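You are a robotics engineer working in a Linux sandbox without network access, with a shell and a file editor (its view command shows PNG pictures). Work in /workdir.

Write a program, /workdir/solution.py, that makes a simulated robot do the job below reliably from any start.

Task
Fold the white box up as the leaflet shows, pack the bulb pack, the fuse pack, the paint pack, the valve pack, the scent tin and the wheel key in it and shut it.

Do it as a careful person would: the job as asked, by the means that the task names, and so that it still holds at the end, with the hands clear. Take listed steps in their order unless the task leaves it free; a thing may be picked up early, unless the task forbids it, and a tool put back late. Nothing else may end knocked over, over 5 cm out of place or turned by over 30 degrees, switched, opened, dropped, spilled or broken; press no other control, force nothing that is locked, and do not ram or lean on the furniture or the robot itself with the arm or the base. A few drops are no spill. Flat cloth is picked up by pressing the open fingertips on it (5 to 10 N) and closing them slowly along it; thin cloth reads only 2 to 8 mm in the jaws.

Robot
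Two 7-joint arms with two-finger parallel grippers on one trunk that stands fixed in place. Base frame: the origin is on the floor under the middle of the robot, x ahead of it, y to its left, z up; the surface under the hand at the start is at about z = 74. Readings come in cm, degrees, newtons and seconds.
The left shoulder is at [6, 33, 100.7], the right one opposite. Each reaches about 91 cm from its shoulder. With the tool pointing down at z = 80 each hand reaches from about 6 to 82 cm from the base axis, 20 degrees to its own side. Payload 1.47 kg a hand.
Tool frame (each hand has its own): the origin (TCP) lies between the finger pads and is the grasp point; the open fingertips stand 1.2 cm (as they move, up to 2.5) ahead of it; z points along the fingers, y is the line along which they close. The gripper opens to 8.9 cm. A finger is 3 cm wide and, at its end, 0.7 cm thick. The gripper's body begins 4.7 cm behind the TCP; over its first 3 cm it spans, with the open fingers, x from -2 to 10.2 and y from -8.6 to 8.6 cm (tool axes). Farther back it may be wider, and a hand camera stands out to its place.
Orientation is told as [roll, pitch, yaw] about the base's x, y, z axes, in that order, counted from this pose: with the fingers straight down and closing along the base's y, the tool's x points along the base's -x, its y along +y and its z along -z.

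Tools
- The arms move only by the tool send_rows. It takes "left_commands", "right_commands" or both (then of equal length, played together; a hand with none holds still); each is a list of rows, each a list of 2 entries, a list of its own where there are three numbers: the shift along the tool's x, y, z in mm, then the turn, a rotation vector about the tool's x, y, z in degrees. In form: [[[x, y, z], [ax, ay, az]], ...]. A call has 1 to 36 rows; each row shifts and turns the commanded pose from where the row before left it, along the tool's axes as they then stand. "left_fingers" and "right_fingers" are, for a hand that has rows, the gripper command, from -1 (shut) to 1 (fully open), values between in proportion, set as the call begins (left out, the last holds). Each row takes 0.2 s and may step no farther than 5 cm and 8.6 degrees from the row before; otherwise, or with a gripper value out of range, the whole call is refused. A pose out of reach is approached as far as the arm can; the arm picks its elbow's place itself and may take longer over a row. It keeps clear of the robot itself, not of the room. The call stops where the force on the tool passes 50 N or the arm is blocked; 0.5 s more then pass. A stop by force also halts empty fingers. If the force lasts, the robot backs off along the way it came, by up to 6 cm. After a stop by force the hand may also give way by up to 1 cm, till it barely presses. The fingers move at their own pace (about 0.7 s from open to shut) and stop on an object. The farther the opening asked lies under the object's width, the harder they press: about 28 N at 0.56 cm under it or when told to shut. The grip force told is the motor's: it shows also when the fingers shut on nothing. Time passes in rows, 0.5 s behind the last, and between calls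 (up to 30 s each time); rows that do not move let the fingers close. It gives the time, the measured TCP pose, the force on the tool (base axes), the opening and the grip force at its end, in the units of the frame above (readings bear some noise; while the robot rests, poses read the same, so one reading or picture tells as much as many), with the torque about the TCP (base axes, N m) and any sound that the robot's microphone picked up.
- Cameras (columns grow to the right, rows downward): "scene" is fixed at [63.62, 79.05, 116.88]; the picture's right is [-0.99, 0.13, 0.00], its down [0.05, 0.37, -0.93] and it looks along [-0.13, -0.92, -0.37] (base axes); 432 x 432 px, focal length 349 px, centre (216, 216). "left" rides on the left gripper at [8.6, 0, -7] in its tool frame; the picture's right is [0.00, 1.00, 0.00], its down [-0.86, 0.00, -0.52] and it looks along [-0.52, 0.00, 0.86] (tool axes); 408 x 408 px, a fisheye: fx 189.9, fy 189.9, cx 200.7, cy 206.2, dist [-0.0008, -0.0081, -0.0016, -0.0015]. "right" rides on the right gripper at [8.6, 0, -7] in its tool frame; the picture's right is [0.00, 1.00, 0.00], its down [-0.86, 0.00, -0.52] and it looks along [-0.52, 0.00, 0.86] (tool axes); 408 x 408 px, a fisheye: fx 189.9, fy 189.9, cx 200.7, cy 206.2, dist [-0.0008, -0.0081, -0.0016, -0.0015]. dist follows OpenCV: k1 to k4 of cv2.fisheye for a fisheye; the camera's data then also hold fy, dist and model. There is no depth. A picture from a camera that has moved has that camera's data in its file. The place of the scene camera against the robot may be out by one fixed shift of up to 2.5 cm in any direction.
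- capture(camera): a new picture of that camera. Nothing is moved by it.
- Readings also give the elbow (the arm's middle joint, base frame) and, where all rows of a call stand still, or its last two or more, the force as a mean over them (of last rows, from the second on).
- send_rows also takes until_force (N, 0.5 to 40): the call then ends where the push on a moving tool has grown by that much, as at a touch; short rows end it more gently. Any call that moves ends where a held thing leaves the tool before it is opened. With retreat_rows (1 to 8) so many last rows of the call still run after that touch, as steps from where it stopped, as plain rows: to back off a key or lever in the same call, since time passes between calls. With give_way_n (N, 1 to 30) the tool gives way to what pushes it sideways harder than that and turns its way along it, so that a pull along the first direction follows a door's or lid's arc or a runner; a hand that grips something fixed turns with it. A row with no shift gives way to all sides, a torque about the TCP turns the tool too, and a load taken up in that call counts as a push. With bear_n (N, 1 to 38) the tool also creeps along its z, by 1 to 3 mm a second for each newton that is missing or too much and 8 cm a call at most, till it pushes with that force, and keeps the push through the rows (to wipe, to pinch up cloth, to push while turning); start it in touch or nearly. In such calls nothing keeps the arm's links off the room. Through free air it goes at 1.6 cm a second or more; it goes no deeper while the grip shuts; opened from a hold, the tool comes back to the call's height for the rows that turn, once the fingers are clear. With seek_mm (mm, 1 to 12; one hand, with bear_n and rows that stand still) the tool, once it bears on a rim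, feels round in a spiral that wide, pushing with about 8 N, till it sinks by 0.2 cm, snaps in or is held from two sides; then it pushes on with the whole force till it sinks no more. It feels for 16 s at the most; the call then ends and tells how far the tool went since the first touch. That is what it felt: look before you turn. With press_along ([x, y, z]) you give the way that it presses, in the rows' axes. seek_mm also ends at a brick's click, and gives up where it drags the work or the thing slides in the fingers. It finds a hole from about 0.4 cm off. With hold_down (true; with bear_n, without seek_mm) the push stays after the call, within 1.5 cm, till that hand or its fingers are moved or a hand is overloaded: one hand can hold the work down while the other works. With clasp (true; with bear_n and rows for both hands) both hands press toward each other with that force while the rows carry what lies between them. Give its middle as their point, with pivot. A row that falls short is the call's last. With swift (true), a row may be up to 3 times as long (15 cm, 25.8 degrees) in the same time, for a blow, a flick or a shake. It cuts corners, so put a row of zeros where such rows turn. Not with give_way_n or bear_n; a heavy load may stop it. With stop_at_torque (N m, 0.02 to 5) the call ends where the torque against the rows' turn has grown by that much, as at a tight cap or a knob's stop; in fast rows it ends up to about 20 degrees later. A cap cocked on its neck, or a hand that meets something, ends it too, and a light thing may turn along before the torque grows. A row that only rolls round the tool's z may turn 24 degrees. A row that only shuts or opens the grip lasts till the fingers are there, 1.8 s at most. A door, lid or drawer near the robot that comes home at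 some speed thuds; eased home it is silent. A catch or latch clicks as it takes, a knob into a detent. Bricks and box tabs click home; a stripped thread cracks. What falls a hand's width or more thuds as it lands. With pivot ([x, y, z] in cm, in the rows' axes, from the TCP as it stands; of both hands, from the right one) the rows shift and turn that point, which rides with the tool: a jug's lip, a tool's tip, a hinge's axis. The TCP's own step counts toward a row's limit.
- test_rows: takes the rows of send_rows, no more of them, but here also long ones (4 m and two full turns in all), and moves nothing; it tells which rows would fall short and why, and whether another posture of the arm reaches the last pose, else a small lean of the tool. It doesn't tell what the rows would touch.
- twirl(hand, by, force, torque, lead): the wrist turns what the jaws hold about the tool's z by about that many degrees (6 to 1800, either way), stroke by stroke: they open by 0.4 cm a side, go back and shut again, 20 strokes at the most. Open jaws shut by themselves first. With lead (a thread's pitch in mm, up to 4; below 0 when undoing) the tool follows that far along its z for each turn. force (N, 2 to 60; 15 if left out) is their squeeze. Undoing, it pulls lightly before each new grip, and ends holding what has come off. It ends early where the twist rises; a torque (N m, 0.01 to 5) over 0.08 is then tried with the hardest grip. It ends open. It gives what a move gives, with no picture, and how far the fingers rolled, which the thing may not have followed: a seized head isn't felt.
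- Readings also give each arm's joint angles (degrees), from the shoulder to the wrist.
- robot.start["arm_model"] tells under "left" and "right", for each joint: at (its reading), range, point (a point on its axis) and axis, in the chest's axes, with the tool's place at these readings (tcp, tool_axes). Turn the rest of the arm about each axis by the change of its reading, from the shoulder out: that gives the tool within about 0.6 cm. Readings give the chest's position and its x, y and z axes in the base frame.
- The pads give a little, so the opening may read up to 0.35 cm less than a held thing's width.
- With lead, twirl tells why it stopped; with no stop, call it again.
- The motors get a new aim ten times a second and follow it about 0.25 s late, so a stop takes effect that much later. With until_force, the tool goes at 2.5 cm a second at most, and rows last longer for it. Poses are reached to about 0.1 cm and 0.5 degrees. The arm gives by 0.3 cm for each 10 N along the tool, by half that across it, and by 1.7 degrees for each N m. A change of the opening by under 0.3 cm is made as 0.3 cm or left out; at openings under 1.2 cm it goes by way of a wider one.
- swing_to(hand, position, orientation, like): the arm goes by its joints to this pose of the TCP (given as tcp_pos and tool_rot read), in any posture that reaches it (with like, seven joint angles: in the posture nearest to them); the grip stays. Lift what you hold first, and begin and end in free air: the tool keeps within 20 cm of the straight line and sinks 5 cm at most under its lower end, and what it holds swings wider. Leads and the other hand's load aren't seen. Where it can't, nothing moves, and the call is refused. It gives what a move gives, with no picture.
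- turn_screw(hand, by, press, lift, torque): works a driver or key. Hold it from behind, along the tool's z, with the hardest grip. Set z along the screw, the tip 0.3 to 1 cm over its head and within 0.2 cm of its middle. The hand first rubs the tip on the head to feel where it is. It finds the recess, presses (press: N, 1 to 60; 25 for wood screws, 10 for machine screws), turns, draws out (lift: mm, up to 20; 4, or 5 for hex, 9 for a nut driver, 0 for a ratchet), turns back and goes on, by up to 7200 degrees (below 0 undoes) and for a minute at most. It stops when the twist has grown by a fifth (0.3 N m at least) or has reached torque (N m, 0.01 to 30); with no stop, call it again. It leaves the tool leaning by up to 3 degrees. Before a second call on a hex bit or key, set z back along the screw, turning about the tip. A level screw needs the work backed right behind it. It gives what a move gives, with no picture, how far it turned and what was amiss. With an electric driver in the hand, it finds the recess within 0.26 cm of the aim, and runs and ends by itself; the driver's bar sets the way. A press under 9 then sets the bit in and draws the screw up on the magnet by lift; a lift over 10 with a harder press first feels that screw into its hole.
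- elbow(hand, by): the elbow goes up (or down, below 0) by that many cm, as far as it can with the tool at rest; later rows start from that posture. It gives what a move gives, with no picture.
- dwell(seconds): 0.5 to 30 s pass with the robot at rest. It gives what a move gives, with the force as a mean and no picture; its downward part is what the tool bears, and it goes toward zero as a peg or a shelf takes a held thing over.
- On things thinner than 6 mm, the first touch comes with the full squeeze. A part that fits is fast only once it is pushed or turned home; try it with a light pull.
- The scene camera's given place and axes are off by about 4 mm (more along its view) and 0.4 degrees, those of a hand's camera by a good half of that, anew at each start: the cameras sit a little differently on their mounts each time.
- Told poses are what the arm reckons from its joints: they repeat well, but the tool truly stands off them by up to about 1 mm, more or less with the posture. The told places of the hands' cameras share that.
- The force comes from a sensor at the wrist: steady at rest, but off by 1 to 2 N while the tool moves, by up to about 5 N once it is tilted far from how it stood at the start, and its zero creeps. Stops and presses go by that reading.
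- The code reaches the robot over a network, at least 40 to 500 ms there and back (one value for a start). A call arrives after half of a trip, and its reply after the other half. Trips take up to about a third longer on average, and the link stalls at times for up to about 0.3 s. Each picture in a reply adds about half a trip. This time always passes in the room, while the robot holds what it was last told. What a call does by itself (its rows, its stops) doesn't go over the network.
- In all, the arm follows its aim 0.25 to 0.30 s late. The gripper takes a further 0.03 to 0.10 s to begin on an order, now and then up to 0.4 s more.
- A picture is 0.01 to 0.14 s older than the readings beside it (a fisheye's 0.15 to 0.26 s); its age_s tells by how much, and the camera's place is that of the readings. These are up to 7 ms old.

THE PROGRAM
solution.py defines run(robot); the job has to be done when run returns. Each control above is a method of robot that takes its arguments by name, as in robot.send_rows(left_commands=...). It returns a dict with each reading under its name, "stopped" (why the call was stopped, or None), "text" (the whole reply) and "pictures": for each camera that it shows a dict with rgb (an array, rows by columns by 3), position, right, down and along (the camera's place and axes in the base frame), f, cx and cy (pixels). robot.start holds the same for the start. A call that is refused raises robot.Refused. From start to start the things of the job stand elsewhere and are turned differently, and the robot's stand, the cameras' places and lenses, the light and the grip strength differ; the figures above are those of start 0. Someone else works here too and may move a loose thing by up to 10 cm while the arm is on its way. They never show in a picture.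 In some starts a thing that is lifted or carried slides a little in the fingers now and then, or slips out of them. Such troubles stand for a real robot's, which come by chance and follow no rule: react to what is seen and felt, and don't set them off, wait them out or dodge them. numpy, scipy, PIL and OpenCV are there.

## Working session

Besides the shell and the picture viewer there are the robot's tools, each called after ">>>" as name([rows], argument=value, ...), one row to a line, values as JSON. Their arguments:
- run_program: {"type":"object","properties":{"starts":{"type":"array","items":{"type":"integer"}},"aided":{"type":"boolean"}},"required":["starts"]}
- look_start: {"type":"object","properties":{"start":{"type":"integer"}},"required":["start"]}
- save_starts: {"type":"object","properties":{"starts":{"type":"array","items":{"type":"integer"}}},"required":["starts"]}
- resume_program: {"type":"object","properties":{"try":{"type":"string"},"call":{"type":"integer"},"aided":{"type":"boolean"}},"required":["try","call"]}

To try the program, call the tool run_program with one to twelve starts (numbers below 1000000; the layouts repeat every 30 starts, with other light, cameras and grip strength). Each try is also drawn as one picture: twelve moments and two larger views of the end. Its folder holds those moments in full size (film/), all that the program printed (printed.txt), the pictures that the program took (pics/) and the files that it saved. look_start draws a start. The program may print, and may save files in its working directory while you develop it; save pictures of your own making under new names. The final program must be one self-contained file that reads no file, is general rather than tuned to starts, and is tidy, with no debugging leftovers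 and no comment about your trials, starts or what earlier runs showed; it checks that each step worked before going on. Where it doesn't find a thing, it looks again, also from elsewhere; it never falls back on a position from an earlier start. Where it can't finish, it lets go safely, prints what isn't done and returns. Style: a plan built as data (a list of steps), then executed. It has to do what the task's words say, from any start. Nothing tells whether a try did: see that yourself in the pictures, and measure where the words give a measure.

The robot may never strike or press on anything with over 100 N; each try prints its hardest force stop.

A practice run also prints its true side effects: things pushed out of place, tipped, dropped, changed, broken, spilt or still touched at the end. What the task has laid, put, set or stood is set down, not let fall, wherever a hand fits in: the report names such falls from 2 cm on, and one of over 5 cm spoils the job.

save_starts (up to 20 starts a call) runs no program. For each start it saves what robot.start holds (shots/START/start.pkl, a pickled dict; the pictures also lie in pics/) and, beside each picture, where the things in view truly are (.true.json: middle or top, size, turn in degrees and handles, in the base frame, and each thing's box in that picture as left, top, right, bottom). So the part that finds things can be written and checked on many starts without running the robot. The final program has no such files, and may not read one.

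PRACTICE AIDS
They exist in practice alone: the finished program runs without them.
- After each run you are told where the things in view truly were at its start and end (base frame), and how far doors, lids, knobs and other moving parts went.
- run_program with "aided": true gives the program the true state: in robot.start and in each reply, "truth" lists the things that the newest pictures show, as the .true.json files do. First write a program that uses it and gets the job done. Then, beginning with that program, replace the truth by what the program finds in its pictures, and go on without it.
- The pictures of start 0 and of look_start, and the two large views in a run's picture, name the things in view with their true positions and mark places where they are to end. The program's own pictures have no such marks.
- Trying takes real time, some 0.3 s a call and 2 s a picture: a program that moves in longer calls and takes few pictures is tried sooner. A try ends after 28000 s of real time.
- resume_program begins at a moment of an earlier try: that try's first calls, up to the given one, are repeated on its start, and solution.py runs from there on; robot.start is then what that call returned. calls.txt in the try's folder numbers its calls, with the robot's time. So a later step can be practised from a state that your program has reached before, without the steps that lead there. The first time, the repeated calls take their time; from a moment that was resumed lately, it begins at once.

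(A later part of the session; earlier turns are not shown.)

>>> run_program(starts=[14,28,21,0], aided=true)

```text
start 14: the program ran to its end; ended at 903 s after 383 calls; force stops 0; side effects: none; picture: runs/049_start14/film.png
truly, at the start (base frame, cm): white box middle [50.1, 5.3, 74.1], turned 178.0 degrees; bulb pack middle [66.3, -34.0, 75.7], turned -81.0 degrees; white box inside top [50.1, 5.1, 74.3], turned 178.0 degrees; fuse pack middle [52.0, -43.1, 75.0], turned -97.0 degrees; paint pack middle [40.9, -45.3, 75.3], turned 106.0 degrees; valve pack middle [43.5, 29.8, 75.1], turned -173.0 degrees; scent tin middle [57.1, 46.4, 75.3], turned 168.0 degrees; wheel key middle [37.7, 37.2, 75.8], turned -81.0 degrees; white box right lid wing middle [38.0, -15.3, 74.1], turned to 0.0 degrees (shut 90.0, open 0.0); white box lid middle [49.5, -15.4, 74.1], turned to 0.0 degrees (shut 90.0, open 0.0); white box lid flap middle [49.2, -25.0, 74.1], turned to 0.0 degrees (shut 90.0, open 0.0); white box right front ear middle [37.9, 16.4, 74.1], turned to -0.0 degrees (shut 90.0, open 0.0); white box inner wall middle [50.6, 21.3, 74.1], turned to 0.0 degrees (shut 90.0, open 0.0); white box wall top middle [50.5, 18.6, 74.1], turned to -0.0 degrees (shut 90.0, open 0.0); white box right back ear middle [37.3, -4.9, 74.1], turned to 0.0 degrees (shut 90.0, open 0.0); white box back wall middle [49.8, -5.3, 74.1], turned to -0.0 degrees (shut 90.0, open 0.0)
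truly, at the end (base frame, cm): white box middle [37.5, 8.6, 74.1], turned 180.0 degrees; bulb pack middle [66.3, -34.0, 75.7], turned -81.0 degrees; white box inside top [37.5, 8.4, 74.3], turned 180.0 degrees; fuse pack middle [52.0, -43.1, 75.0], turned -97.0 degrees; paint pack middle [40.9, -45.3, 75.3], turned 106.0 degrees; valve pack middle [46.0, 42.5, 75.1], turned -167.0 degrees; scent tin middle [57.1, 46.4, 75.3], turned 168.0 degrees; wheel key middle [36.1, 42.5, 75.8], turned -73.0 degrees; white box right side middle [27.3, 8.7, 76.6], turned to 89.2 degrees (shut 90.0, open 0.0); white box wall top middle [37.5, 16.5, 79.0], turned to 90.0 degrees (shut 90.0, open 0.0); white box right back ear middle [30.0, 0.6, 76.6], turned to 84.4 degrees (shut 90.0, open 0.0); white box inner wall middle [37.5, 16.1, 76.6], turned to 89.1 degrees (shut 90.0, open 0.0); white box front wall middle [37.5, 16.8, 76.6], turned to 89.4 degrees (shut 90.0, open 0.0); white box left front ear middle [44.8, 16.4, 76.6], turned to 89.6 degrees (shut 90.0, open 0.0); white box back wall middle [37.4, -2.0, 74.2], turned to 1.2 degrees (shut 90.0, open 0.0); white box left side middle [47.7, 8.6, 76.6], turned to 89.2 degrees (shut 90.0, open 0.0)
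truly, parts that move: white box right lid wing turns from 90 (shut) to 0 (open) degrees: 0 at the start, 0 to 0.1 on the way, 0 at the end; white box lid turns from 90 (shut) to 0 (open) degrees: 0 at the start, -1.1 to 0 on the way, -0.4 at the end; white box lid flap turns from 90 (shut) to 0 (open) degrees: 0 at the start, 0 to 0.3 on the way, 0.3 at the end; white box right front ear turns from 90 (shut) to 0 (open) degrees: -0 at the start, -4.1 to 137.6 on the way, 89.6 at the end; white box inner wall turns from 90 (shut) to 0 (open) degrees: 0 at the start, 0 to 109 on the way, 89.1 at the end; white box wall top turns from 90 (shut) to 0 (open) degrees: -0 at the start, -0 to 98 on the way, 90 at the end; white box right back ear turns from 90 (shut) to 0 (open) degrees: 0 at the start, -4.1 to 146.6 on the way, 84.4 at the end; white box back wall turns from 90 (shut) to 0 (open) degrees: -0 at the start, -0 to 16 on the way, 1.2 at the end
FAILED at 11 fold the far wing in t=903 troubles 3

start 28: the program ran to its end; ended at 1200 s after 559 calls; force stops 0; side effects: none; picture: runs/049_start28/film.png
truly, at the start (base frame, cm): white box middle [57.4, -12.4, 74.1], turned 5.0 degrees; bulb pack middle [68.1, -48.5, 75.7], turned -125.0 degrees; white box inside top [57.4, -12.2, 74.3], turned 5.0 degrees; fuse pack middle [79.0, -26.8, 75.0], turned -150.0 degrees; paint pack middle [61.0, -44.0, 75.3], turned 77.0 degrees; valve pack middle [66.8, 36.3, 75.1], turned 30.0 degrees; scent tin middle [54.1, 28.3, 75.3], turned -149.0 degrees; wheel key middle [69.3, 25.7, 75.8], turned 4.0 degrees; white box left front ear middle [45.8, -24.2, 74.1], turned to -0.0 degrees (shut 90.0, open 0.0); white box front wall middle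 [58.3, -23.0, 74.1], turned to -0.0 degrees (shut 90.0, open 0.0); white box left side middle [44.8, -13.5, 74.1], turned to 0.0 degrees (shut 90.0, open 0.0); white box wall top middle [58.5, -25.7, 74.1], turned to -0.0 degrees (shut 90.0, open 0.0); white box inner wall middle [58.8, -28.4, 74.1], turned to -0.0 degrees (shut 90.0, open 0.0); white box left lid wing middle [44.0, 7.4, 74.1], turned to 0.0 degrees (shut 90.0, open 0.0); white box lid flap middle [54.7, 17.7, 74.1], turned to 0.0 degrees (shut 90.0, open 0.0); white box lid middle [55.5, 8.1, 74.1], turned to 0.0 degrees (shut 90.0, open 0.0)
truly, at the end (base frame, cm): white box middle [52.7, -9.1, 74.1], turned 0.0 degrees; bulb pack middle [58.2, -12.0, 76.0], turned 90.0 degrees; white box inside top [52.7, -8.9, 74.3], turned 0.0 degrees; fuse pack middle [51.8, -4.7, 75.3], turned 180.0 degrees; paint pack middle [46.2, -10.6, 75.6], turned -90.0 degrees; valve pack middle [51.6, -11.4, 75.4], turned -90.0 degrees; scent tin middle [52.7, 38.6, 75.3], turned -137.0 degrees; wheel key middle [69.3, 25.7, 75.8], turned 4.0 degrees; white box lid flap middle [52.7, 13.9, 89.3], turned to 56.7 degrees (shut 90.0, open 0.0); white box wall top middle [52.7, -16.9, 79.0], turned to 88.6 degrees (shut 90.0, open 0.0); white box front wall middle [52.7, -17.3, 76.6], turned to 89.4 degrees (shut 90.0, open 0.0); white box right lid wing middle [62.4, 7.5, 83.9], turned to 90.6 degrees (shut 90.0, open 0.0); white box inner wall middle [52.7, -16.5, 76.6], turned to 90.6 degrees (shut 90.0, open 0.0); white box lid middle [52.7, 8.5, 82.4], turned to 0.0 degrees (shut 90.0, open 0.0); white box right side middle [62.9, -9.1, 76.6], turned to 89.1 degrees (shut 90.0, open 0.0); white box left lid wing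 middle [43.0, 7.5, 83.9], turned to 89.3 degrees (shut 90.0, open 0.0)
truly, parts that move: white box left front ear turns from 90 (shut) to 0 (open) degrees: -0 at the start, -5.9 to 137.1 on the way, 89.6 at the end; white box front wall turns from 90 (shut) to 0 (open) degrees: -0 at the start, -0 to 90.6 on the way, 89.4 at the end; white box left side turns from 90 (shut) to 0 (open) degrees: 0 at the start, 0 to 137.3 on the way, 89.1 at the end; white box wall top turns from 90 (shut) to 0 (open) degrees: -0 at the start, -0 to 97.9 on the way, 88.6 at the end; white box inner wall turns from 90 (shut) to 0 (open) degrees: -0 at the start, -0 to 109 on the way, 90.6 at the end; white box left lid wing turns from 90 (shut) to 0 (open) degrees: 0 at the start, 0 to 149.5 on the way, 89.3 at the end; white box lid flap turns from 90 (shut) to 0 (open) degrees: 0 at the start, 0 to 103.5 on the way, 56.7 at the end; white box lid turns from 90 (shut) to 0 (open) degrees: 0 at the start, -1.5 to 9.8 on the way, 0 at the end
FAILED at 20 pack the scent tin t=1200 troubles 4

start 21: the program ran to its end; ended at 1257 s after 489 calls; force stops 0; side effects: none; picture: runs/049_start21/film.png
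truly, at the start (base frame, cm): white box middle [58.2, 7.8, 74.1], turned -177.0 degrees; bulb pack middle [87.7, -29.8, 75.7], turned -153.0 degrees; white box inside top [58.2, 7.7, 74.3], turned -177.0 degrees; fuse pack middle [82.4, -38.7, 75.0], turned 5.0 degrees; paint pack middle [53.5, -39.7, 75.3], turned 16.0 degrees; valve pack middle [57.7, 40.5, 75.1], turned -100.0 degrees; scent tin middle [79.9, 24.2, 75.3], turned 177.0 degrees; wheel key middle [48.1, 30.7, 75.8], turned 41.0 degrees; white box lid flap middle [60.0, -22.4, 74.1], turned to 0.0 degrees (shut 90.0, open 0.0); white box lid middle [59.4, -12.8, 74.1], turned to 0.0 degrees (shut 90.0, open 0.0); white box right lid wing middle [47.9, -13.8, 74.1], turned to 0.0 degrees (shut 90.0, open 0.0); white box left lid wing middle [71.0, -12.4, 74.1], turned to 0.0 degrees (shut 90.0, open 0.0); white box back wall middle [58.8, -2.7, 74.1], turned to -0.0 degrees (shut 90.0, open 0.0); white box right front ear middle [45.0, 17.8, 74.1], turned to -0.0 degrees (shut 90.0, open 0.0); white box right back ear middle [46.3, -3.4, 74.1], turned to 0.0 degrees (shut 90.0, open 0.0); white box left back ear middle [71.3, -1.9, 74.1], turned to 0.0 degrees (shut 90.0, open 0.0)
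truly, at the end (base frame, cm): white box inside top [52.6, 8.9, 74.3], turned 180.0 degrees; white box right lid wing middle [42.9, 8.8, 76.8], turned to 89.7 degrees (shut 90.0, open 0.0); white box right side middle [42.5, 9.1, 76.6], turned to 89.5 degrees (shut 90.0, open 0.0); white box lid middle [52.6, 8.5, 78.6], turned to 93.5 degrees (shut 90.0, open 0.0); white box wall top middle [52.7, 17.0, 79.0], turned to 88.8 degrees (shut 90.0, open 0.0); white box inner wall middle [52.7, 16.6, 76.6], turned to 90.4 degrees (shut 90.0, open 0.0); white box lid flap middle [52.7, 16.2, 76.3], turned to 86.4 degrees (shut 90.0, open 0.0); white box front wall middle [52.7, 17.3, 76.6], turned to 89.4 degrees (shut 90.0, open 0.0); white box back wall middle [52.6, 0.9, 76.6], turned to 89.0 degrees (shut 90.0, open 0.0); white box left lid wing middle [62.3, 8.7, 76.8], turned to 90.6 degrees (shut 90.0, open 0.0); white box left side middle [62.8, 9.1, 76.6], turned to 89.5 degrees (shut 90.0, open 0.0)
truly, parts that move: white box lid flap turns from 90 (shut) to 0 (open) degrees: 0 at the start, 0 to 106.8 on the way, 86.4 at the end; white box lid turns from 90 (shut) to 0 (open) degrees: 0 at the start, -1.6 to 93.5 on the way, 93.5 at the end; white box right lid wing turns from 90 (shut) to 0 (open) degrees: 0 at the start, 0 to 150.1 on the way, 89.7 at the end; white box left lid wing turns from 90 (shut) to 0 (open) degrees: 0 at the start, -0.1 to 151.6 on the way, 90.6 at the end; white box back wall turns from 90 (shut) to 0 (open) degrees: -0 at the start, -0 to 90.5 on the way, 89 at the end; white box right front ear turns from 90 (shut) to 0 (open) degrees: -0 at the start, -2 to 140 on the way, 89.6 at the end; white box right back ear turns from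 90 (shut) to 0 (open) degrees: 0 at the start, -2 to 142.9 on the way, 89.5 at the end; white box left back ear turns from 90 (shut) to 0 (open) degrees: 0 at the start, -10.3 to 138.8 on the way, 89.5 at the end
ALL DONE t=1256 troubles 0

start 0: the program ran to its end; ended at 760 s after 333 calls; force stops 1, the hardest at 50 N; side effects: none; picture: runs/049_start0/film.png
truly, at the start (base frame, cm): white box middle [56.6, -8.9, 74.1], turned -25.0 degrees; bulb pack middle [50.1, -35.8, 75.7], turned 9.0 degrees; white box inside top [56.7, -8.7, 74.3], turned -25.0 degrees; fuse pack middle [73.3, -42.0, 75.0], turned -138.0 degrees; paint pack middle [58.9, -40.0, 75.3], turned 77.0 degrees; valve pack middle [46.9, 16.1, 75.1], turned -67.0 degrees; scent tin middle [44.0, 29.5, 75.3], turned 1.0 degrees; wheel key middle [58.3, 26.6, 75.8], turned 89.0 degrees; white box inner wall middle [49.9, -23.4, 74.1], turned to 0.0 degrees (shut 90.0, open 0.0); white box wall top middle [51.0, -21.0, 74.1], turned to -0.0 degrees (shut 90.0, open 0.0); white box front wall middle [52.2, -18.5, 74.1], turned to -0.0 degrees (shut 90.0, open 0.0); white box left front ear middle [40.7, -13.4, 74.1], turned to -0.0 degrees (shut 90.0, open 0.0); white box left back ear middle [49.6, 5.9, 74.1], turned to 0.0 degrees (shut 90.0, open 0.0); white box left lid wing middle [54.8, 15.0, 74.1], turned to 0.0 degrees (shut 90.0, open 0.0); white box right front ear middle [63.5, -23.9, 74.1], turned to -0.0 degrees (shut 90.0, open 0.0); white box left side middle [45.2, -3.6, 74.1], turned to 0.0 degrees (shut 90.0, open 0.0)
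truly, at the end (base frame, cm): white box middle [41.9, -6.2, 74.1], turned 0.0 degrees; bulb pack middle [49.4, -44.5, 75.7], turned -15.0 degrees; white box inside top [41.9, -6.0, 74.3], turned 0.0 degrees; fuse pack middle [73.3, -42.0, 75.0], turned -138.0 degrees; paint pack middle [67.1, -33.5, 75.3], turned -1.0 degrees; valve pack middle [50.4, 38.5, 75.1], turned 7.0 degrees; scent tin middle [42.4, 46.5, 75.3], turned 25.0 degrees; wheel key middle [64.5, 28.6, 75.8], turned 96.0 degrees; white box wall top middle [41.9, -14.1, 79.0], turned to 82.5 degrees (shut 90.0, open 0.0); white box front wall middle [41.9, -14.4, 76.6], turned to 89.5 degrees (shut 90.0, open 0.0); white box inner wall middle [41.9, -13.7, 76.7], turned to 96.5 degrees (shut 90.0, open 0.0); white box left lid wing middle [30.2, 14.6, 74.2], turned to 0.1 degrees (shut 90.0, open 0.0); white box left side middle [31.7, -6.3, 76.6], turned to 88.8 degrees (shut 90.0, open 0.0); white box lid flap middle [41.6, 24.0, 74.2], turned to 0.3 degrees (shut 90.0, open 0.0); white box lid middle [41.7, 14.4, 74.2], turned to -1.8 degrees (shut 90.0, open 0.0); white box right front ear middle [49.2, -14.0, 76.6], turned to 89.6 degrees (shut 90.0, open 0.0)
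truly, parts that move: white box inner wall turns from 90 (shut) to 0 (open) degrees: 0 at the start, 0 to 108.1 on the way, 96.5 at the end; white box wall top turns from 90 (shut) to 0 (open) degrees: -0 at the start, -0 to 98.3 on the way, 82.5 at the end; white box front wall turns from 90 (shut) to 0 (open) degrees: -0 at the start, -0 to 90.1 on the way, 89.5 at the end; white box left front ear turns from 90 (shut) to 0 (open) degrees: -0 at the start, -11 to 138.1 on the way, 89.6 at the end; white box left back ear turns from 90 (shut) to 0 (open) degrees: 0 at the start, -11 to 140.7 on the way, 80.8 at the end; white box left lid wing turns from 90 (shut) to 0 (open) degrees: 0 at the start, 0 to 0.1 on the way, 0.1 at the end; white box right front ear turns from 90 (shut) to 0 (open) degrees: -0 at the start, -12.3 to 138.5 on the way, 89.6 at the end; white box left side turns from 90 (shut) to 0 (open) degrees: 0 at the start, 0 to 139.8 on the way, 88.8 at the end
FAILED at 9 roll the front wall over the ears t=759 troubles 1
```

```bash
cd /workdir; for s in 14 28 21 0; do echo == $s; cat runs/049_start$s/notes.txt | cut -c1-190; done
```

```text
== 14
[0 c7 t12] find the box and the (18.9 5.0 268.3) ERR[-0.04 -0.32] 0.3 tilt0 
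[1 c31 t56] make room for the fo (18.9 5.0 268.3) ERR[-0.04 -0.32] 0.3 tilt0 
[2 c44 t82] lay the blank along  ag0.91 (6.6 9.2 268.6) 
[2 c58 t104] lay the blank along  ag0.89 (6.4 8.9 269.6) ERR[-0.11 -0.23] -0.4 tilt0 
[2 c64 t114] true up the cameras (6.4 9.1 269.5) 
[3 c76 t146] start the far side ag0.88 (6.6 9.1 269.2) fS=8
[3 c89 t168] lay the blank along  ag0.94 (6.1 8.9 269.6) 
[3 c102 t203] start the far side ag0.93 (5.9 9.0 269.7) 
[3 c115 t238] start the far side ag0.90 (5.7 8.8 270.0) 
[3 c128 t273] start the far side ag0.88 (5.4 8.6 270.8) fS=15
[3 c144 t324] fold the far side up ag0.82 (5.4 8.7 270.8) fS=82
[4 c158 t347] lay the blank along  ag0.85 (6.3 9.1 270.0) 
[4 c175 t396] fold the near side u ag0.75 (6.3 9.1 270.2) nS=82/81
[5 c190 t438] turn the back ears i ag0.75 (6.4 9.0 270.2) fBE=84 nS=77/76 nBE=88
[6 c206 t478] turn the front ears  ag0.78 (6.4 9.0 270.2) fS=78 fFE=77 nFE=76/77
[7 c219 t514] crease the top of th ag0.75 (6.5 8.7 271.0) WT=54/56
[8 c234 t540] lay the blank along  ag0.76 (6.0 9.0 270.0) 
[8 c247 t572] raise the front wall ag0.79 (6.1 8.9 270.2) FW=51/50 WT=50/50
  !! 259 stopped in row 2 (left hand): the held thing left the tool; the commanded pose is now the measured one
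  !! 262 stopped in row 2 (left hand): the held thing left the tool; the commanded pose is now the measured one
[9 c272 t615] roll the front wall  ag0.76 (6.1 8.2 270.0) FW=90/90 WT=90/78 IW=90/101 fS=90 fFE=90 nS=90/89 nFE=90/90
  !! 275 heard: click, click
[10 c284 t635] lock the front wall ag0.79 (6.3 7.9 270.0) WT=90/90 IW=90/89 fFE=90/90 nBE=85/84
  !! 289 left hand out of reach, approached as far as the arm can: row 1 (row 1: joint 1 at its end (1 is at the shoulder); short by 0.8 cm and 4.0 degrees)
  TROUBLE at 289: a pose is out of reach
[11 c294 t652] start the far wing ag0.81 (6.3 8.0 269.9) fW=27
[11 c310 t694] fold the far wing in ag0.82 (6.2 8.2 269.8) fW=13
[11 c327 t745] fold the far wing in ag0.80 (6.2 8.3 269.8) 
  !! 332 left hand out of reach, approached as far as the arm can: row 2 (row 2: joint 1 at its end (1 is at the shoulder); short by 1.4 cm and 7.0 degrees)
  TROUBLE at 332: a pose is out of reach
[11 c337 t762] start the far wing ag0.81 (6.2 8.3 269.7) fW=17
[11 c354 t822] fold the far wing in ag0.81 (6.2 8.4 269.7) fW=12
  !! 360 left hand out of reach, approached as far as the arm can: row 2 (row 2: joint 1 at its end (1 is at the shoulder); short by 1.5 cm and 7.0 degrees)
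  TROUBLE at 360: a pose is out of reach
[11 c365 t841] start the far wing ag0.81 (6.2 8.4 269.5) 
[11 c383 t903] fold the far wing in ag0.81 (6.2 8.6 269.4) fW=27
FAILED at 11 fold the far wing in
== 28
[0 c7 t12] find the box and the (16.3 -12.1 95.5) ERR[-0.07  0.34] 0.5 tilt0 
[1 c31 t58] make room for the fo (16.3 -12.1 95.5) ERR[-0.07  0.34] 0.5 tilt0 
[2 c46 t85] lay the blank along  ag0.89 (6.3 -8.9 92.1) ERR[-0.13  0.29] 0.1 tilt0 
[2 c58 t107] lay the blank along  ag0.89 (6.0 -9.1 89.9) ERR[-0.15  0.24] 0.9 tilt0 
[2 c64 t116] true up the cameras (6.0 -9.3 89.6) 
[3 c76 t149] start the far side ag0.86 (6.1 -9.3 89.3) fS=7
[3 c89 t184] start the far side ag0.90 (6.1 -9.4 89.7) fS=14
[3 c106 t235] fold the far side up ag0.79 (5.9 -9.2 89.8) fS=83
[4 c122 t285] fold the near side u ag0.75 (6.0 -9.2 89.6) nS=82/82
[5 c138 t328] turn the back ears i ag0.78 (5.9 -9.3 89.6) fS=79 fBE=80 nS=77/77 nBE=80
[6 c154 t367] turn the front ears  ag0.81 (5.9 -9.2 89.6) fFE=75 nFE=79/76
[7 c167 t403] crease the top of th ag0.80 (6.0 -9.1 88.9) WT=56/56
[8 c180 t437] raise the front wall ag0.81 (5.9 -9.0 88.5) FW=44/43 WT=55/52
  !! 189 stopped in row 3 (right hand): the held thing left the tool; the commanded pose is now the measured one
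  !! 195 stopped in row 2 (right hand): the held thing left the tool; the commanded pose is now the measured one
[9 c216 t502] roll the front wall  ag0.78 (6.1 -8.6 88.6) FW=51/51 WT=99/58 IW=0/46 fS=84 nS=82/82 nFE=79/81
  !! 225 stopped in row 3 (right hand): the held thing left the tool; the commanded pose is now the measured one
  !! 229 stopped in row 3 (right hand): the held thing left the tool; the commanded pose is now the measured one
  !! 233 stopped in row 3 (right hand): the held thing left the tool; the commanded pose is now the measured one
[9 c250 t559] roll the front wall  ag0.75 (6.2 -8.0 88.6) FW=89/90 WT=63/76 IW=0/103 fS=89 fFE=83 nS=90/88 nFE=86/90
[9 c270 t596] roll the front wall  ag0.75 (6.2 -7.3 88.7) WT=90/79 IW=90/100 fFE=90 nFE=90/90
  !! 274 heard: click, click
[10 c282 t614] lock the front wall ag0.62 (6.5 -7.0 88.8) WT=90/90 IW=90/90 fFE=90/90 nBE=79/83
[11 c294 t635] lay the blank along  ag0.61 (6.1 -9.1 89.8) 
[11 c306 t667] start the far wing ag0.61 (6.1 -9.1 89.4) fW=19
[11 c323 t712] fold the far wing in ag0.63 (6.0 -9.2 89.6) fW=90
[12 c341 t756] fold the near wing i ag0.60 (6.0 -9.2 89.5) nW=88
[13 c356 t790] fold the flap in ag0.57 (6.0 -9.5 89.8) FL=54
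[14 c369 t821] start the back wall ag0.57 (6.0 -9.6 89.7) BW=18 FL=56/57 nW=88/89
[14 c382 t858] raise the back wall ag0.58 (5.9 -9.6 89.8) BW=41 fBE=85 nBE=83/85
[15 c391 t874] pull the box onto th ag0.62 (11.5 -9.2 90.0) 
[16 c406 t908] pack the bulb pack ag0.64 (11.5 -9.2 90.0)  in:b
[17 c433 t962] pack the fuse pack ag0.65 (11.5 -9.1 90.0)  in:b,f
[18 c448 t996] pack the paint pack ag0.68 (11.6 -9.1 90.0)  in:b,f,p
[19 c463 t1033] pack the valve pack ag0.68 (11.5 -9.1 90.0)  in:b,f,p,v
  !! 471 left hand out of reach, approached as far as the arm can: row 17 (row 17: joint 1 at its end (1 is at the shoulder); short by 1.4 cm and 1.0 degrees)
  TROUBLE at 471: a pose is out of reach
[20 c487 t1075] pack the scent tin ag0.69 (11.6 -9.1 90.0) fW=92/91 nW=84 in:b,f,p,v
  !! 495 left hand out of reach, approached as far as the arm can: row 17 (row 17: joint 1 at its end (1 is at the shoulder); short by 1.8 cm and 1.0 degrees)
  TROUBLE at 495: a pose is out of reach
[20 c511 t1116] pack the scent tin ag0.68 (11.6 -9.1 90.0)  in:b,f,p,v
  !! 519 left hand out of reach, approached as far as the arm can: row 17 (row 17: joint 1 at its end (1 is at the shoulder); short by 1.5 cm and 0.0 degrees)
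  TROUBLE at 519: a pose is out of reach
[20 c535 t1159] pack the scent tin ag0.70 (11.6 -9.1 90.0)  in:b,f,p,v
  !! 543 left hand out of reach, approached as far as the arm can: row 17 (row 17: joint 1 at its end (1 is at the shoulder); short by 1.5 cm and 1.0 degrees)
  TROUBLE at 543: a pose is out of reach
[20 c559 t1200] pack the scent tin ag0.69 (11.6 -9.1 90.0)  in:b,f,p,v
FAILED at 20 pack the scent tin
== 21
[0 c7 t14] find the box and the (17.0 7.7 273.3) 
[1 c31 t66] make room for the fo (17.0 7.7 273.3) 
[2 c46 t97] lay the blank along  ag0.95 (6.2 8.9 269.8) 
[2 c52 t109] true up the cameras (6.1 9.0 270.0) 
[3 c64 t145] start the far side ag0.92 (6.2 8.9 270.1) fS=7
[3 c77 t184] start the far side ag0.92 (5.9 8.8 270.5) fS=13
[3 c94 t240] fold the far side up ag0.85 (5.8 8.8 270.5) fS=83
[4 c109 t292] fold the near side u ag0.75 (5.8 8.9 270.8) nS=82/80
[5 c125 t340] turn the back ears i ag0.74 (5.8 8.9 271.0) fS=79 fBE=83 nS=76/75 nBE=86
[6 c141 t383] turn the front ears  ag0.80 (5.8 8.8 270.9) fFE=77 nFE=78/79
[7 c154 t423] crease the top of th ag0.75 (6.0 8.6 272.5) WT=53/56
[8 c168 t452] lay the blank along  ag0.74 (6.0 9.1 270.1) 
[8 c181 t489] raise the front wall ag0.80 (6.0 9.0 270.9) FW=44/44 WT=52/51
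  !! 190 stopped in row 3 (left hand): the held thing left the tool; the commanded pose is now the measured one
  !! 194 stopped in row 3 (left hand): the held thing left the tool; the commanded pose is now the measured one
  !! 198 stopped in row 3 (left hand): the held thing left the tool; the commanded pose is now the measured one
  !! 203 stopped in row 2 (left hand): the held thing left the tool; the commanded pose is now the measured one
[9 c214 t554] roll the front wall  ag0.73 (6.1 8.2 270.7) FW=90/90 WT=90/78 IW=90/101 fS=90 fFE=90 nS=90/89 nFE=90/90
  !! 217 heard: click, click
[10 c226 t577] lock the front wall ag0.80 (6.3 8.0 270.6) WT=90/90 IW=90/89 fFE=90/90 nBE=83/83
[11 c238 t613] start the far wing ag0.80 (6.3 8.0 271.1) fW=20
[11 c255 t664] fold the far wing in ag0.79 (6.2 8.2 271.0) fW=89
[12 c268 t690] lay the blank along  ag0.78 (5.9 9.2 270.3) 
[12 c286 t738] fold the near wing i ag0.77 (5.9 9.4 270.2) nW=91
[13 c301 t778] fold the flap in ag0.77 (6.2 9.6 269.7) FL=56 nW=87
[14 c314 t811] start the back wall ag0.76 (6.1 9.6 269.6) BW=20 FL=56/59 nW=90/90
[14 c327 t853] raise the back wall ag0.78 (6.1 9.6 269.5) BW=42
[15 c336 t873] pull the box onto th ag0.79 (11.5 9.1 -90.1) 
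[16 c363 t940] pack the bulb pack ag0.79 (11.5 9.1 -90.0)  in:b
[17 c391 t1012] pack the fuse pack ag0.80 (11.5 9.1 -90.1)  in:b,f
[18 c407 t1054] pack the paint pack ag0.83 (11.5 9.1 -90.1)  in:b,f,p
[19 c422 t1094] pack the valve pack ag0.83 (11.6 9.1 -90.1)  in:b,f,p,v
[20 c449 t1157] pack the scent tin ag0.83 (11.5 9.1 -90.1)  in:b,f,p,v,s
[21 c464 t1194] pack the wheel key ag0.83 (11.5 9.1 -90.2)  in:b,f,p,v,s,w
[22 c489 t1256] shut the lid ag0.95 (11.6 9.1 -90.3) BW=88 LID=92/94 FL=56/86 nBE=84/90 in:b,f,p,v,s,w
ALL DONE
== 0
[0 c7 t13] find the box and the (20.3 -8.8 425.3) 
[1 c67 t130] make room for the fo (20.3 -8.8 425.3) 
[2 c82 t160] lay the blank along  ag0.94 (6.1 -8.8 445.7) 
[2 c95 t184] lay the blank along  ag0.94 (6.1 -9.1 448.7) 
[2 c101 t194] true up the cameras (6.1 -9.1 448.6) 
[3 c113 t216] lay the blank along  ag0.94 (6.1 -8.9 449.8) 
[3 c125 t249] start the far side ag0.92 (6.2 -8.9 450.1) fS=6
[3 c138 t286] start the far side ag0.90 (6.5 -9.0 450.6) fS=14
[3 c155 t339] fold the far side up ag0.83 (6.5 -8.9 450.7) fS=84
[4 c170 t388] fold the near side u ag0.76 (6.5 -9.0 450.5) nS=84/83
[5 c185 t434] turn the back ears i ag0.83 (6.5 -9.0 450.5) fS=78 fBE=81 nS=79/79 nBE=80
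[6 c201 t477] turn the front ears  ag0.84 (6.5 -9.0 450.4) fFE=76 nFE=77/78
[7 c214 t514] crease the top of th ag0.83 (6.7 -8.8 449.1) WT=56/56
[8 c227 t540] lay the blank along  ag0.83 (5.9 -9.0 449.9) 
  !! 234 stopped in row 6 (right hand): the force on the tool passed its limit at 50 N (the readings are from after the stop); the commanded pose is now the measured one
  TROUBLE at 234: the arm was stopped: stopped in row 6 (right hand): the force on the tool passed its limit at 50 N (the readings are from after the stop); the commanded pose is now the mea
[8 c239 t564] raise the front wall ag0.83 (5.9 -8.9 449.9) 
[8 c252 t607] raise the front wall ag0.85 (5.9 -8.8 449.4) FW=51/50 WT=51/52 fFE=72 nFE=72/78
[9 c273 t646] roll the front wall  ag0.79 (5.8 -8.1 449.6) FW=89/90 WT=59/78 IW=0/100 fS=89 fFE=76 nS=91/89 nFE=68/90
  !! 284 heard: click, click
[9 c293 t684] roll the front wall  ag0.79 (5.8 -7.5 450.1) fFE=83 nFE=71/90
[9 c313 t722] roll the front wall  ag0.79 (5.7 -6.8 450.1) WT=57/82 IW=0/97
[9 c333 t759] roll the front wall  ag0.79 (5.6 -6.2 450.1) WT=61/82
FAILED at 9 roll the front wall over the ears
```

View /workdir/runs/049_start21/film.png

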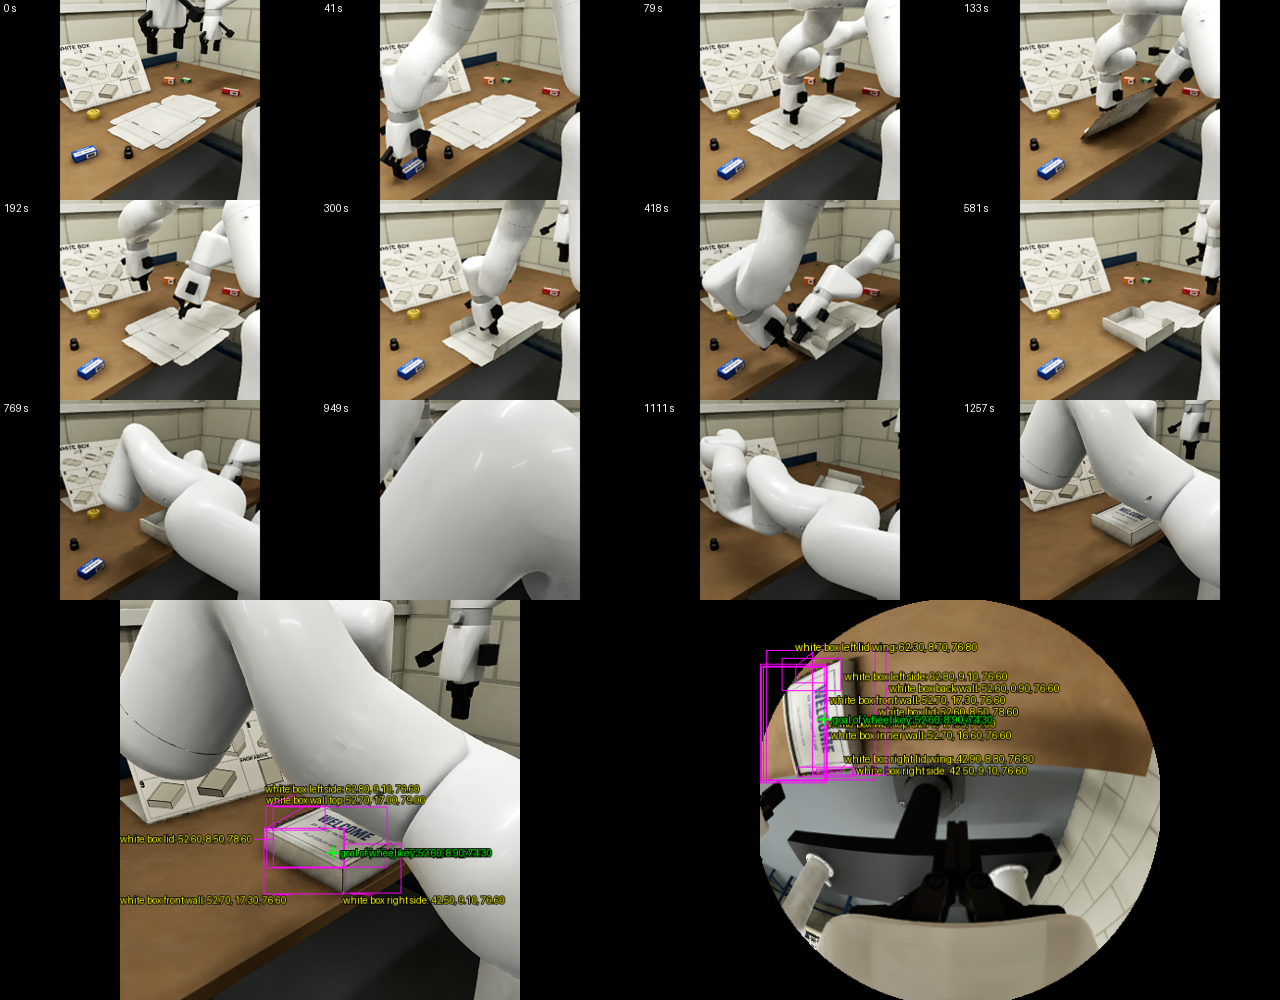

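```bash
cd /workdir && grep -A12 -- '--- 3 start the far side #0' runs/049_start28/log.txt | cut -c1-140; grep -A12 -- '--- 3 start the far side #1' runs/049_start28/log.txt | cut -c1-140;  grep -A11 -- '--- 4 start the far side #0' runs/047_start1/log.txt | cut -c1-140; grep -n "def tip_up" -A18 steps.py; grep -n "tip_up" f*.py | head -5
```

```text
--- 3 start the far side #0
65 t=120 l* p[29.29, -6.23, 90.4] F[-0.4, 0.1, 0.0] g0.0/15.9 | r p[38.48, -22.06, 99.91] F[0.3, 0.0, 0.1] g0.0/16.5 
66 t=123 l p[29.28, -6.2, 90.41] F[-0.1, 0.0, 0.2] g0.0/16.3 | r* p[60.49, -10.43, 82.89] F[0.1, 0.2, 0.2] g0.0/16.3 
67 t=126 l p[29.29, -6.2, 90.41] F[-0.1, 0.0, 0.3] g0.0/16.9 | r* p[60.56, -10.41, 76.76] F[-0.1, -0.2, 0.6] g0.0/14.4 stopped in row 2 (rig
68 t=127 l p[29.27, -6.2, 90.42] F[-0.1, 0.0, 0.2] g0.0/16.2 | r* p[60.49, -10.43, 76.73] F[1.4, 0.3, 11.7] g0.0/14.3 
69 t=128 l p[29.26, -6.2, 90.42] F[-0.2, -0.1, 0.1] g0.0/16.3 | r* p[60.49, -10.44, 76.72] F[0.5, -0.1, 16.2] g0.0/14.3 
70 t=131 l* p[30.94, -6.18, 72.81] F[-0.2, -0.1, 0.1] g0.0/16.7 | r p[60.49, -10.44, 76.72] F[0.4, 0.0, 16.3] g0.0/14.7 
71 t=138 l* p[39.87, -6.27, 92.57] F[-2.0, 0.5, -0.7] g0.0/13.8 | r p[60.51, -10.45, 76.8] F[0.4, -0.3, 17.6] g0.0/14.1 
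72 t=143 l* p[26.64, -6.12, 85.39] F[0.0, -0.3, 0.0] g0.0/16.5 | r p[60.45, -10.44, 76.69] F[-0.4, -0.2, 16.3] g0.0/14.0 
73 t=145 l p[26.65, -6.16, 85.35] F[-0.1, -0.1, -0.1] g0.0/16.2 | r* p[60.4, -10.45, 78.28] F[0.0, 0.0, -0.1] g0.0/16.2 
74 t=149 l* p[38.75, 17.82, 99.97] F[-0.3, 0.0, 0.0] g0.0/16.4 | r* p[38.37, -22.16, 100.0] F[0.1, 0.1, 0.0] g0.0/16.6 
75 capture {'camera': 'right'}
76 capture {'camera': 'left'}
--- 3 start the far side #1
77 t=152 l* p[29.3, -6.14, 90.45] F[-0.4, 0.0, 0.0] g0.0/16.4 | r p[38.35, -22.17, 99.99] F[0.2, 0.1, 0.1] g0.0/15.6 
78 t=155 l p[29.33, -6.1, 90.47] F[-0.4, -0.1, 0.2] g0.0/16.8 | r* p[60.39, -10.43, 83.02] F[0.0, 0.0, 0.2] g0.0/16.3 
79 t=158 l p[29.34, -6.1, 90.47] F[0.2, -0.1, -0.1] g0.0/16.2 | r* p[60.49, -10.43, 76.77] F[0.3, -0.1, 2.0] g0.0/14.0 stopped in row 2 (rig
80 t=160 l p[29.32, -6.09, 90.48] F[-0.1, 0.3, -0.2] g0.0/16.4 | r* p[60.44, -10.45, 76.73] F[0.5, 0.0, 11.3] g0.0/14.1 
81 t=160 l p[29.32, -6.09, 90.48] F[-0.2, 0.0, 0.2] g0.0/16.5 | r* p[60.44, -10.48, 76.73] F[1.6, 0.4, 15.0] g0.0/14.1 
82 t=164 l* p[31.04, -6.1, 72.91] F[-0.2, 0.0, -0.1] g0.0/16.0 | r p[60.44, -10.48, 76.73] F[1.4, 0.2, 15.3] g0.0/14.0 
83 t=172 l* p[42.07, -6.18, 94.12] F[-1.6, 0.3, 0.3] g0.0/14.3 | r p[60.47, -10.49, 76.98] F[-0.1, -0.7, 19.7] g0.0/13.8 
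84 t=174 l* p[42.07, -6.18, 94.12] F[-1.6, 0.4, 0.2] g0.0/14.3 | r p[60.47, -10.49, 76.98] F[-0.3, -0.8, 19.7] g0.0/14.1 
85 t=178 l* p[26.78, -6.08, 85.39] F[-0.2, 0.1, 0.0] g0.0/16.3 | r p[60.38, -10.5, 76.72] F[-0.2, -0.2, 16.1] g0.0/13.5 
86 t=181 l p[26.81, -6.1, 85.36] F[-0.3, 0.2, -0.1] g0.0/15.9 | r* p[60.33, -10.46, 78.35] F[-0.1, 0.1, 0.5] g0.0/14.2 
87 t=184 l* p[38.84, 17.84, 99.9] F[-0.2, 0.1, 0.1] g0.0/16.4 | r* p[38.37, -22.14, 100.0] F[0.2, -0.1, 0.1] g0.0/16.3 
88 capture {'camera': 'right'}
--- 4 start the far side #0
56 t=107 l* p[34.28, -5.9, 90.48] F[0.1, 0.1, -0.3] g0.0/22.2 | r p[43.67, -22.08, 99.99] F[-0.2, 0.3, 0.0] g0.0/22.4 
57 t=110 l p[34.29, -5.91, 90.47] F[0.3, -0.2, -0.2] g0.0/22.2 | r* p[65.52, -10.07, 82.98] F[0.1, 0.1, -0.2] g0.0/22.4 
58 t=114 l p[34.29, -5.9, 90.47] F[0.4, 0.0, 0.0] g0.0/22.1 | r* p[65.68, -10.04, 76.81] F[-0.3, 0.1, -0.3] g0.0/21.7 stopped in row 2 (righ
59 t=115 l p[34.28, -5.9, 90.47] F[0.3, 0.0, 0.0] g0.0/21.7 | r* p[65.66, -10.05, 76.79] F[1.9, 0.1, 9.4] g0.0/22.2 
60 t=116 l p[34.26, -5.9, 90.48] F[0.3, 0.0, 0.0] g0.0/22.4 | r* p[65.64, -10.06, 76.78] F[0.6, -0.2, 15.5] g0.0/21.4 
61 t=118 l* p[36.0, -5.88, 72.97] F[-0.4, 0.2, -0.1] g0.0/22.4 | r p[65.64, -10.06, 76.78] F[0.5, -0.1, 15.9] g0.0/22.6 
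62 t=125 l* p[43.92, -5.94, 91.83] F[-1.9, 0.1, -0.7] g0.0/21.9 | r p[65.65, -10.06, 76.82] F[1.0, 0.2, 15.2] g0.0/21.7 
63 t=130 l* p[31.74, -5.8, 85.44] F[-0.1, -0.1, -0.2] g0.0/22.4 | r p[65.58, -10.06, 76.78] F[-0.4, -0.1, 15.1] g0.0/21.9 
64 t=132 l p[31.77, -5.85, 85.41] F[-0.3, 0.0, -0.2] g0.0/22.4 | r* p[65.49, -10.09, 78.31] F[-0.1, 0.2, -0.2] g0.0/22.0 
65 t=136 l* p[43.72, 18.08, 100.11] F[-0.4, 0.5, -0.2] g0.0/22.0 | r* p[43.44, -21.97, 99.95] F[-0.5, 0.0, -0.5] g0.0/22.7 
66 capture {'camera': 'right'}
9:def tip_up(g, b, clamp, lifter, hinge, width, v, vl, reach, top=47):
10-    g.go(lifter, b.at((-reach - 3, vl, 14), tool(0)))
11-    press(g, b, clamp, hinge + width - 1.7, v, tool(0), 18)
12-    R = tool(0, 180, 30); H = vec(hinge, vl, 0.15); L = hinge + reach
13-    P = lambda t: b.at(H + L * vec(-np.cos(np.radians(t)), 0, np.sin(np.radians(t))) - 2.5 * vec(-0.5, 0, 0.866), R, FORE)
14-    g.go(lifter, b.at((-reach - 2, vl, 3), R, FORE), b.at((-reach - 1, vl, -2.6), R, FORE), P(-1))
15-    g.go(lifter, *[P(t) for t in np.linspace(2, top, 12)], step=2.0, still=20); g.show('tipped', clamp, lifter)
16-    g.go(lifter, *[P(t) for t in np.linspace(top - 4, -1, 11)], b.at((-reach - 2, vl, -2.6), R, FORE), b.at((-reach - 3, vl, 10), R, FORE), step=3.0)
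17-    p, Q = g.pose(clamp); g.go(clamp, (p + Z * 0.1, Q), (p + Z * 1.6, Q), step=0.3); g.rise(clamp, 8)
18-def crease(g, b, h, R, H, o, L, s, par, t0, top, limit, wait, squeeze=0.0):
19-    F0 = g.force(h); FLAT = (-1.48 * o[0], 0, 2.48)
20-    way = []
21-    for t in np.arange(t0, 125.1, (125 - t0) / 20):
22-        way.append(arc(H, o, Z, L, s(t), par, t, t)[0] - o * squeeze * np.clip((70 - t) / 40, 0, 1))
23-    g.go(h, *[b.at(p, R, FLAT) for p in way])
24-    t = 125
25-    while True:
26-        d = b.loc(g.pose(h), FLAT) - H; got = np.degrees(np.arctan2(d[2], d @ o)) + 2.5; F = np.linalg.norm(g.force(h) - F0)
27-        if got >= top - 2 or F > limit or t > top + 15: break
f4.py:3:    tip_up(g, b, b.F, b.L, 10.16, 4.8, -1, 3, 14.95); g.see('tip', b.F); b = true_frame(g)
```

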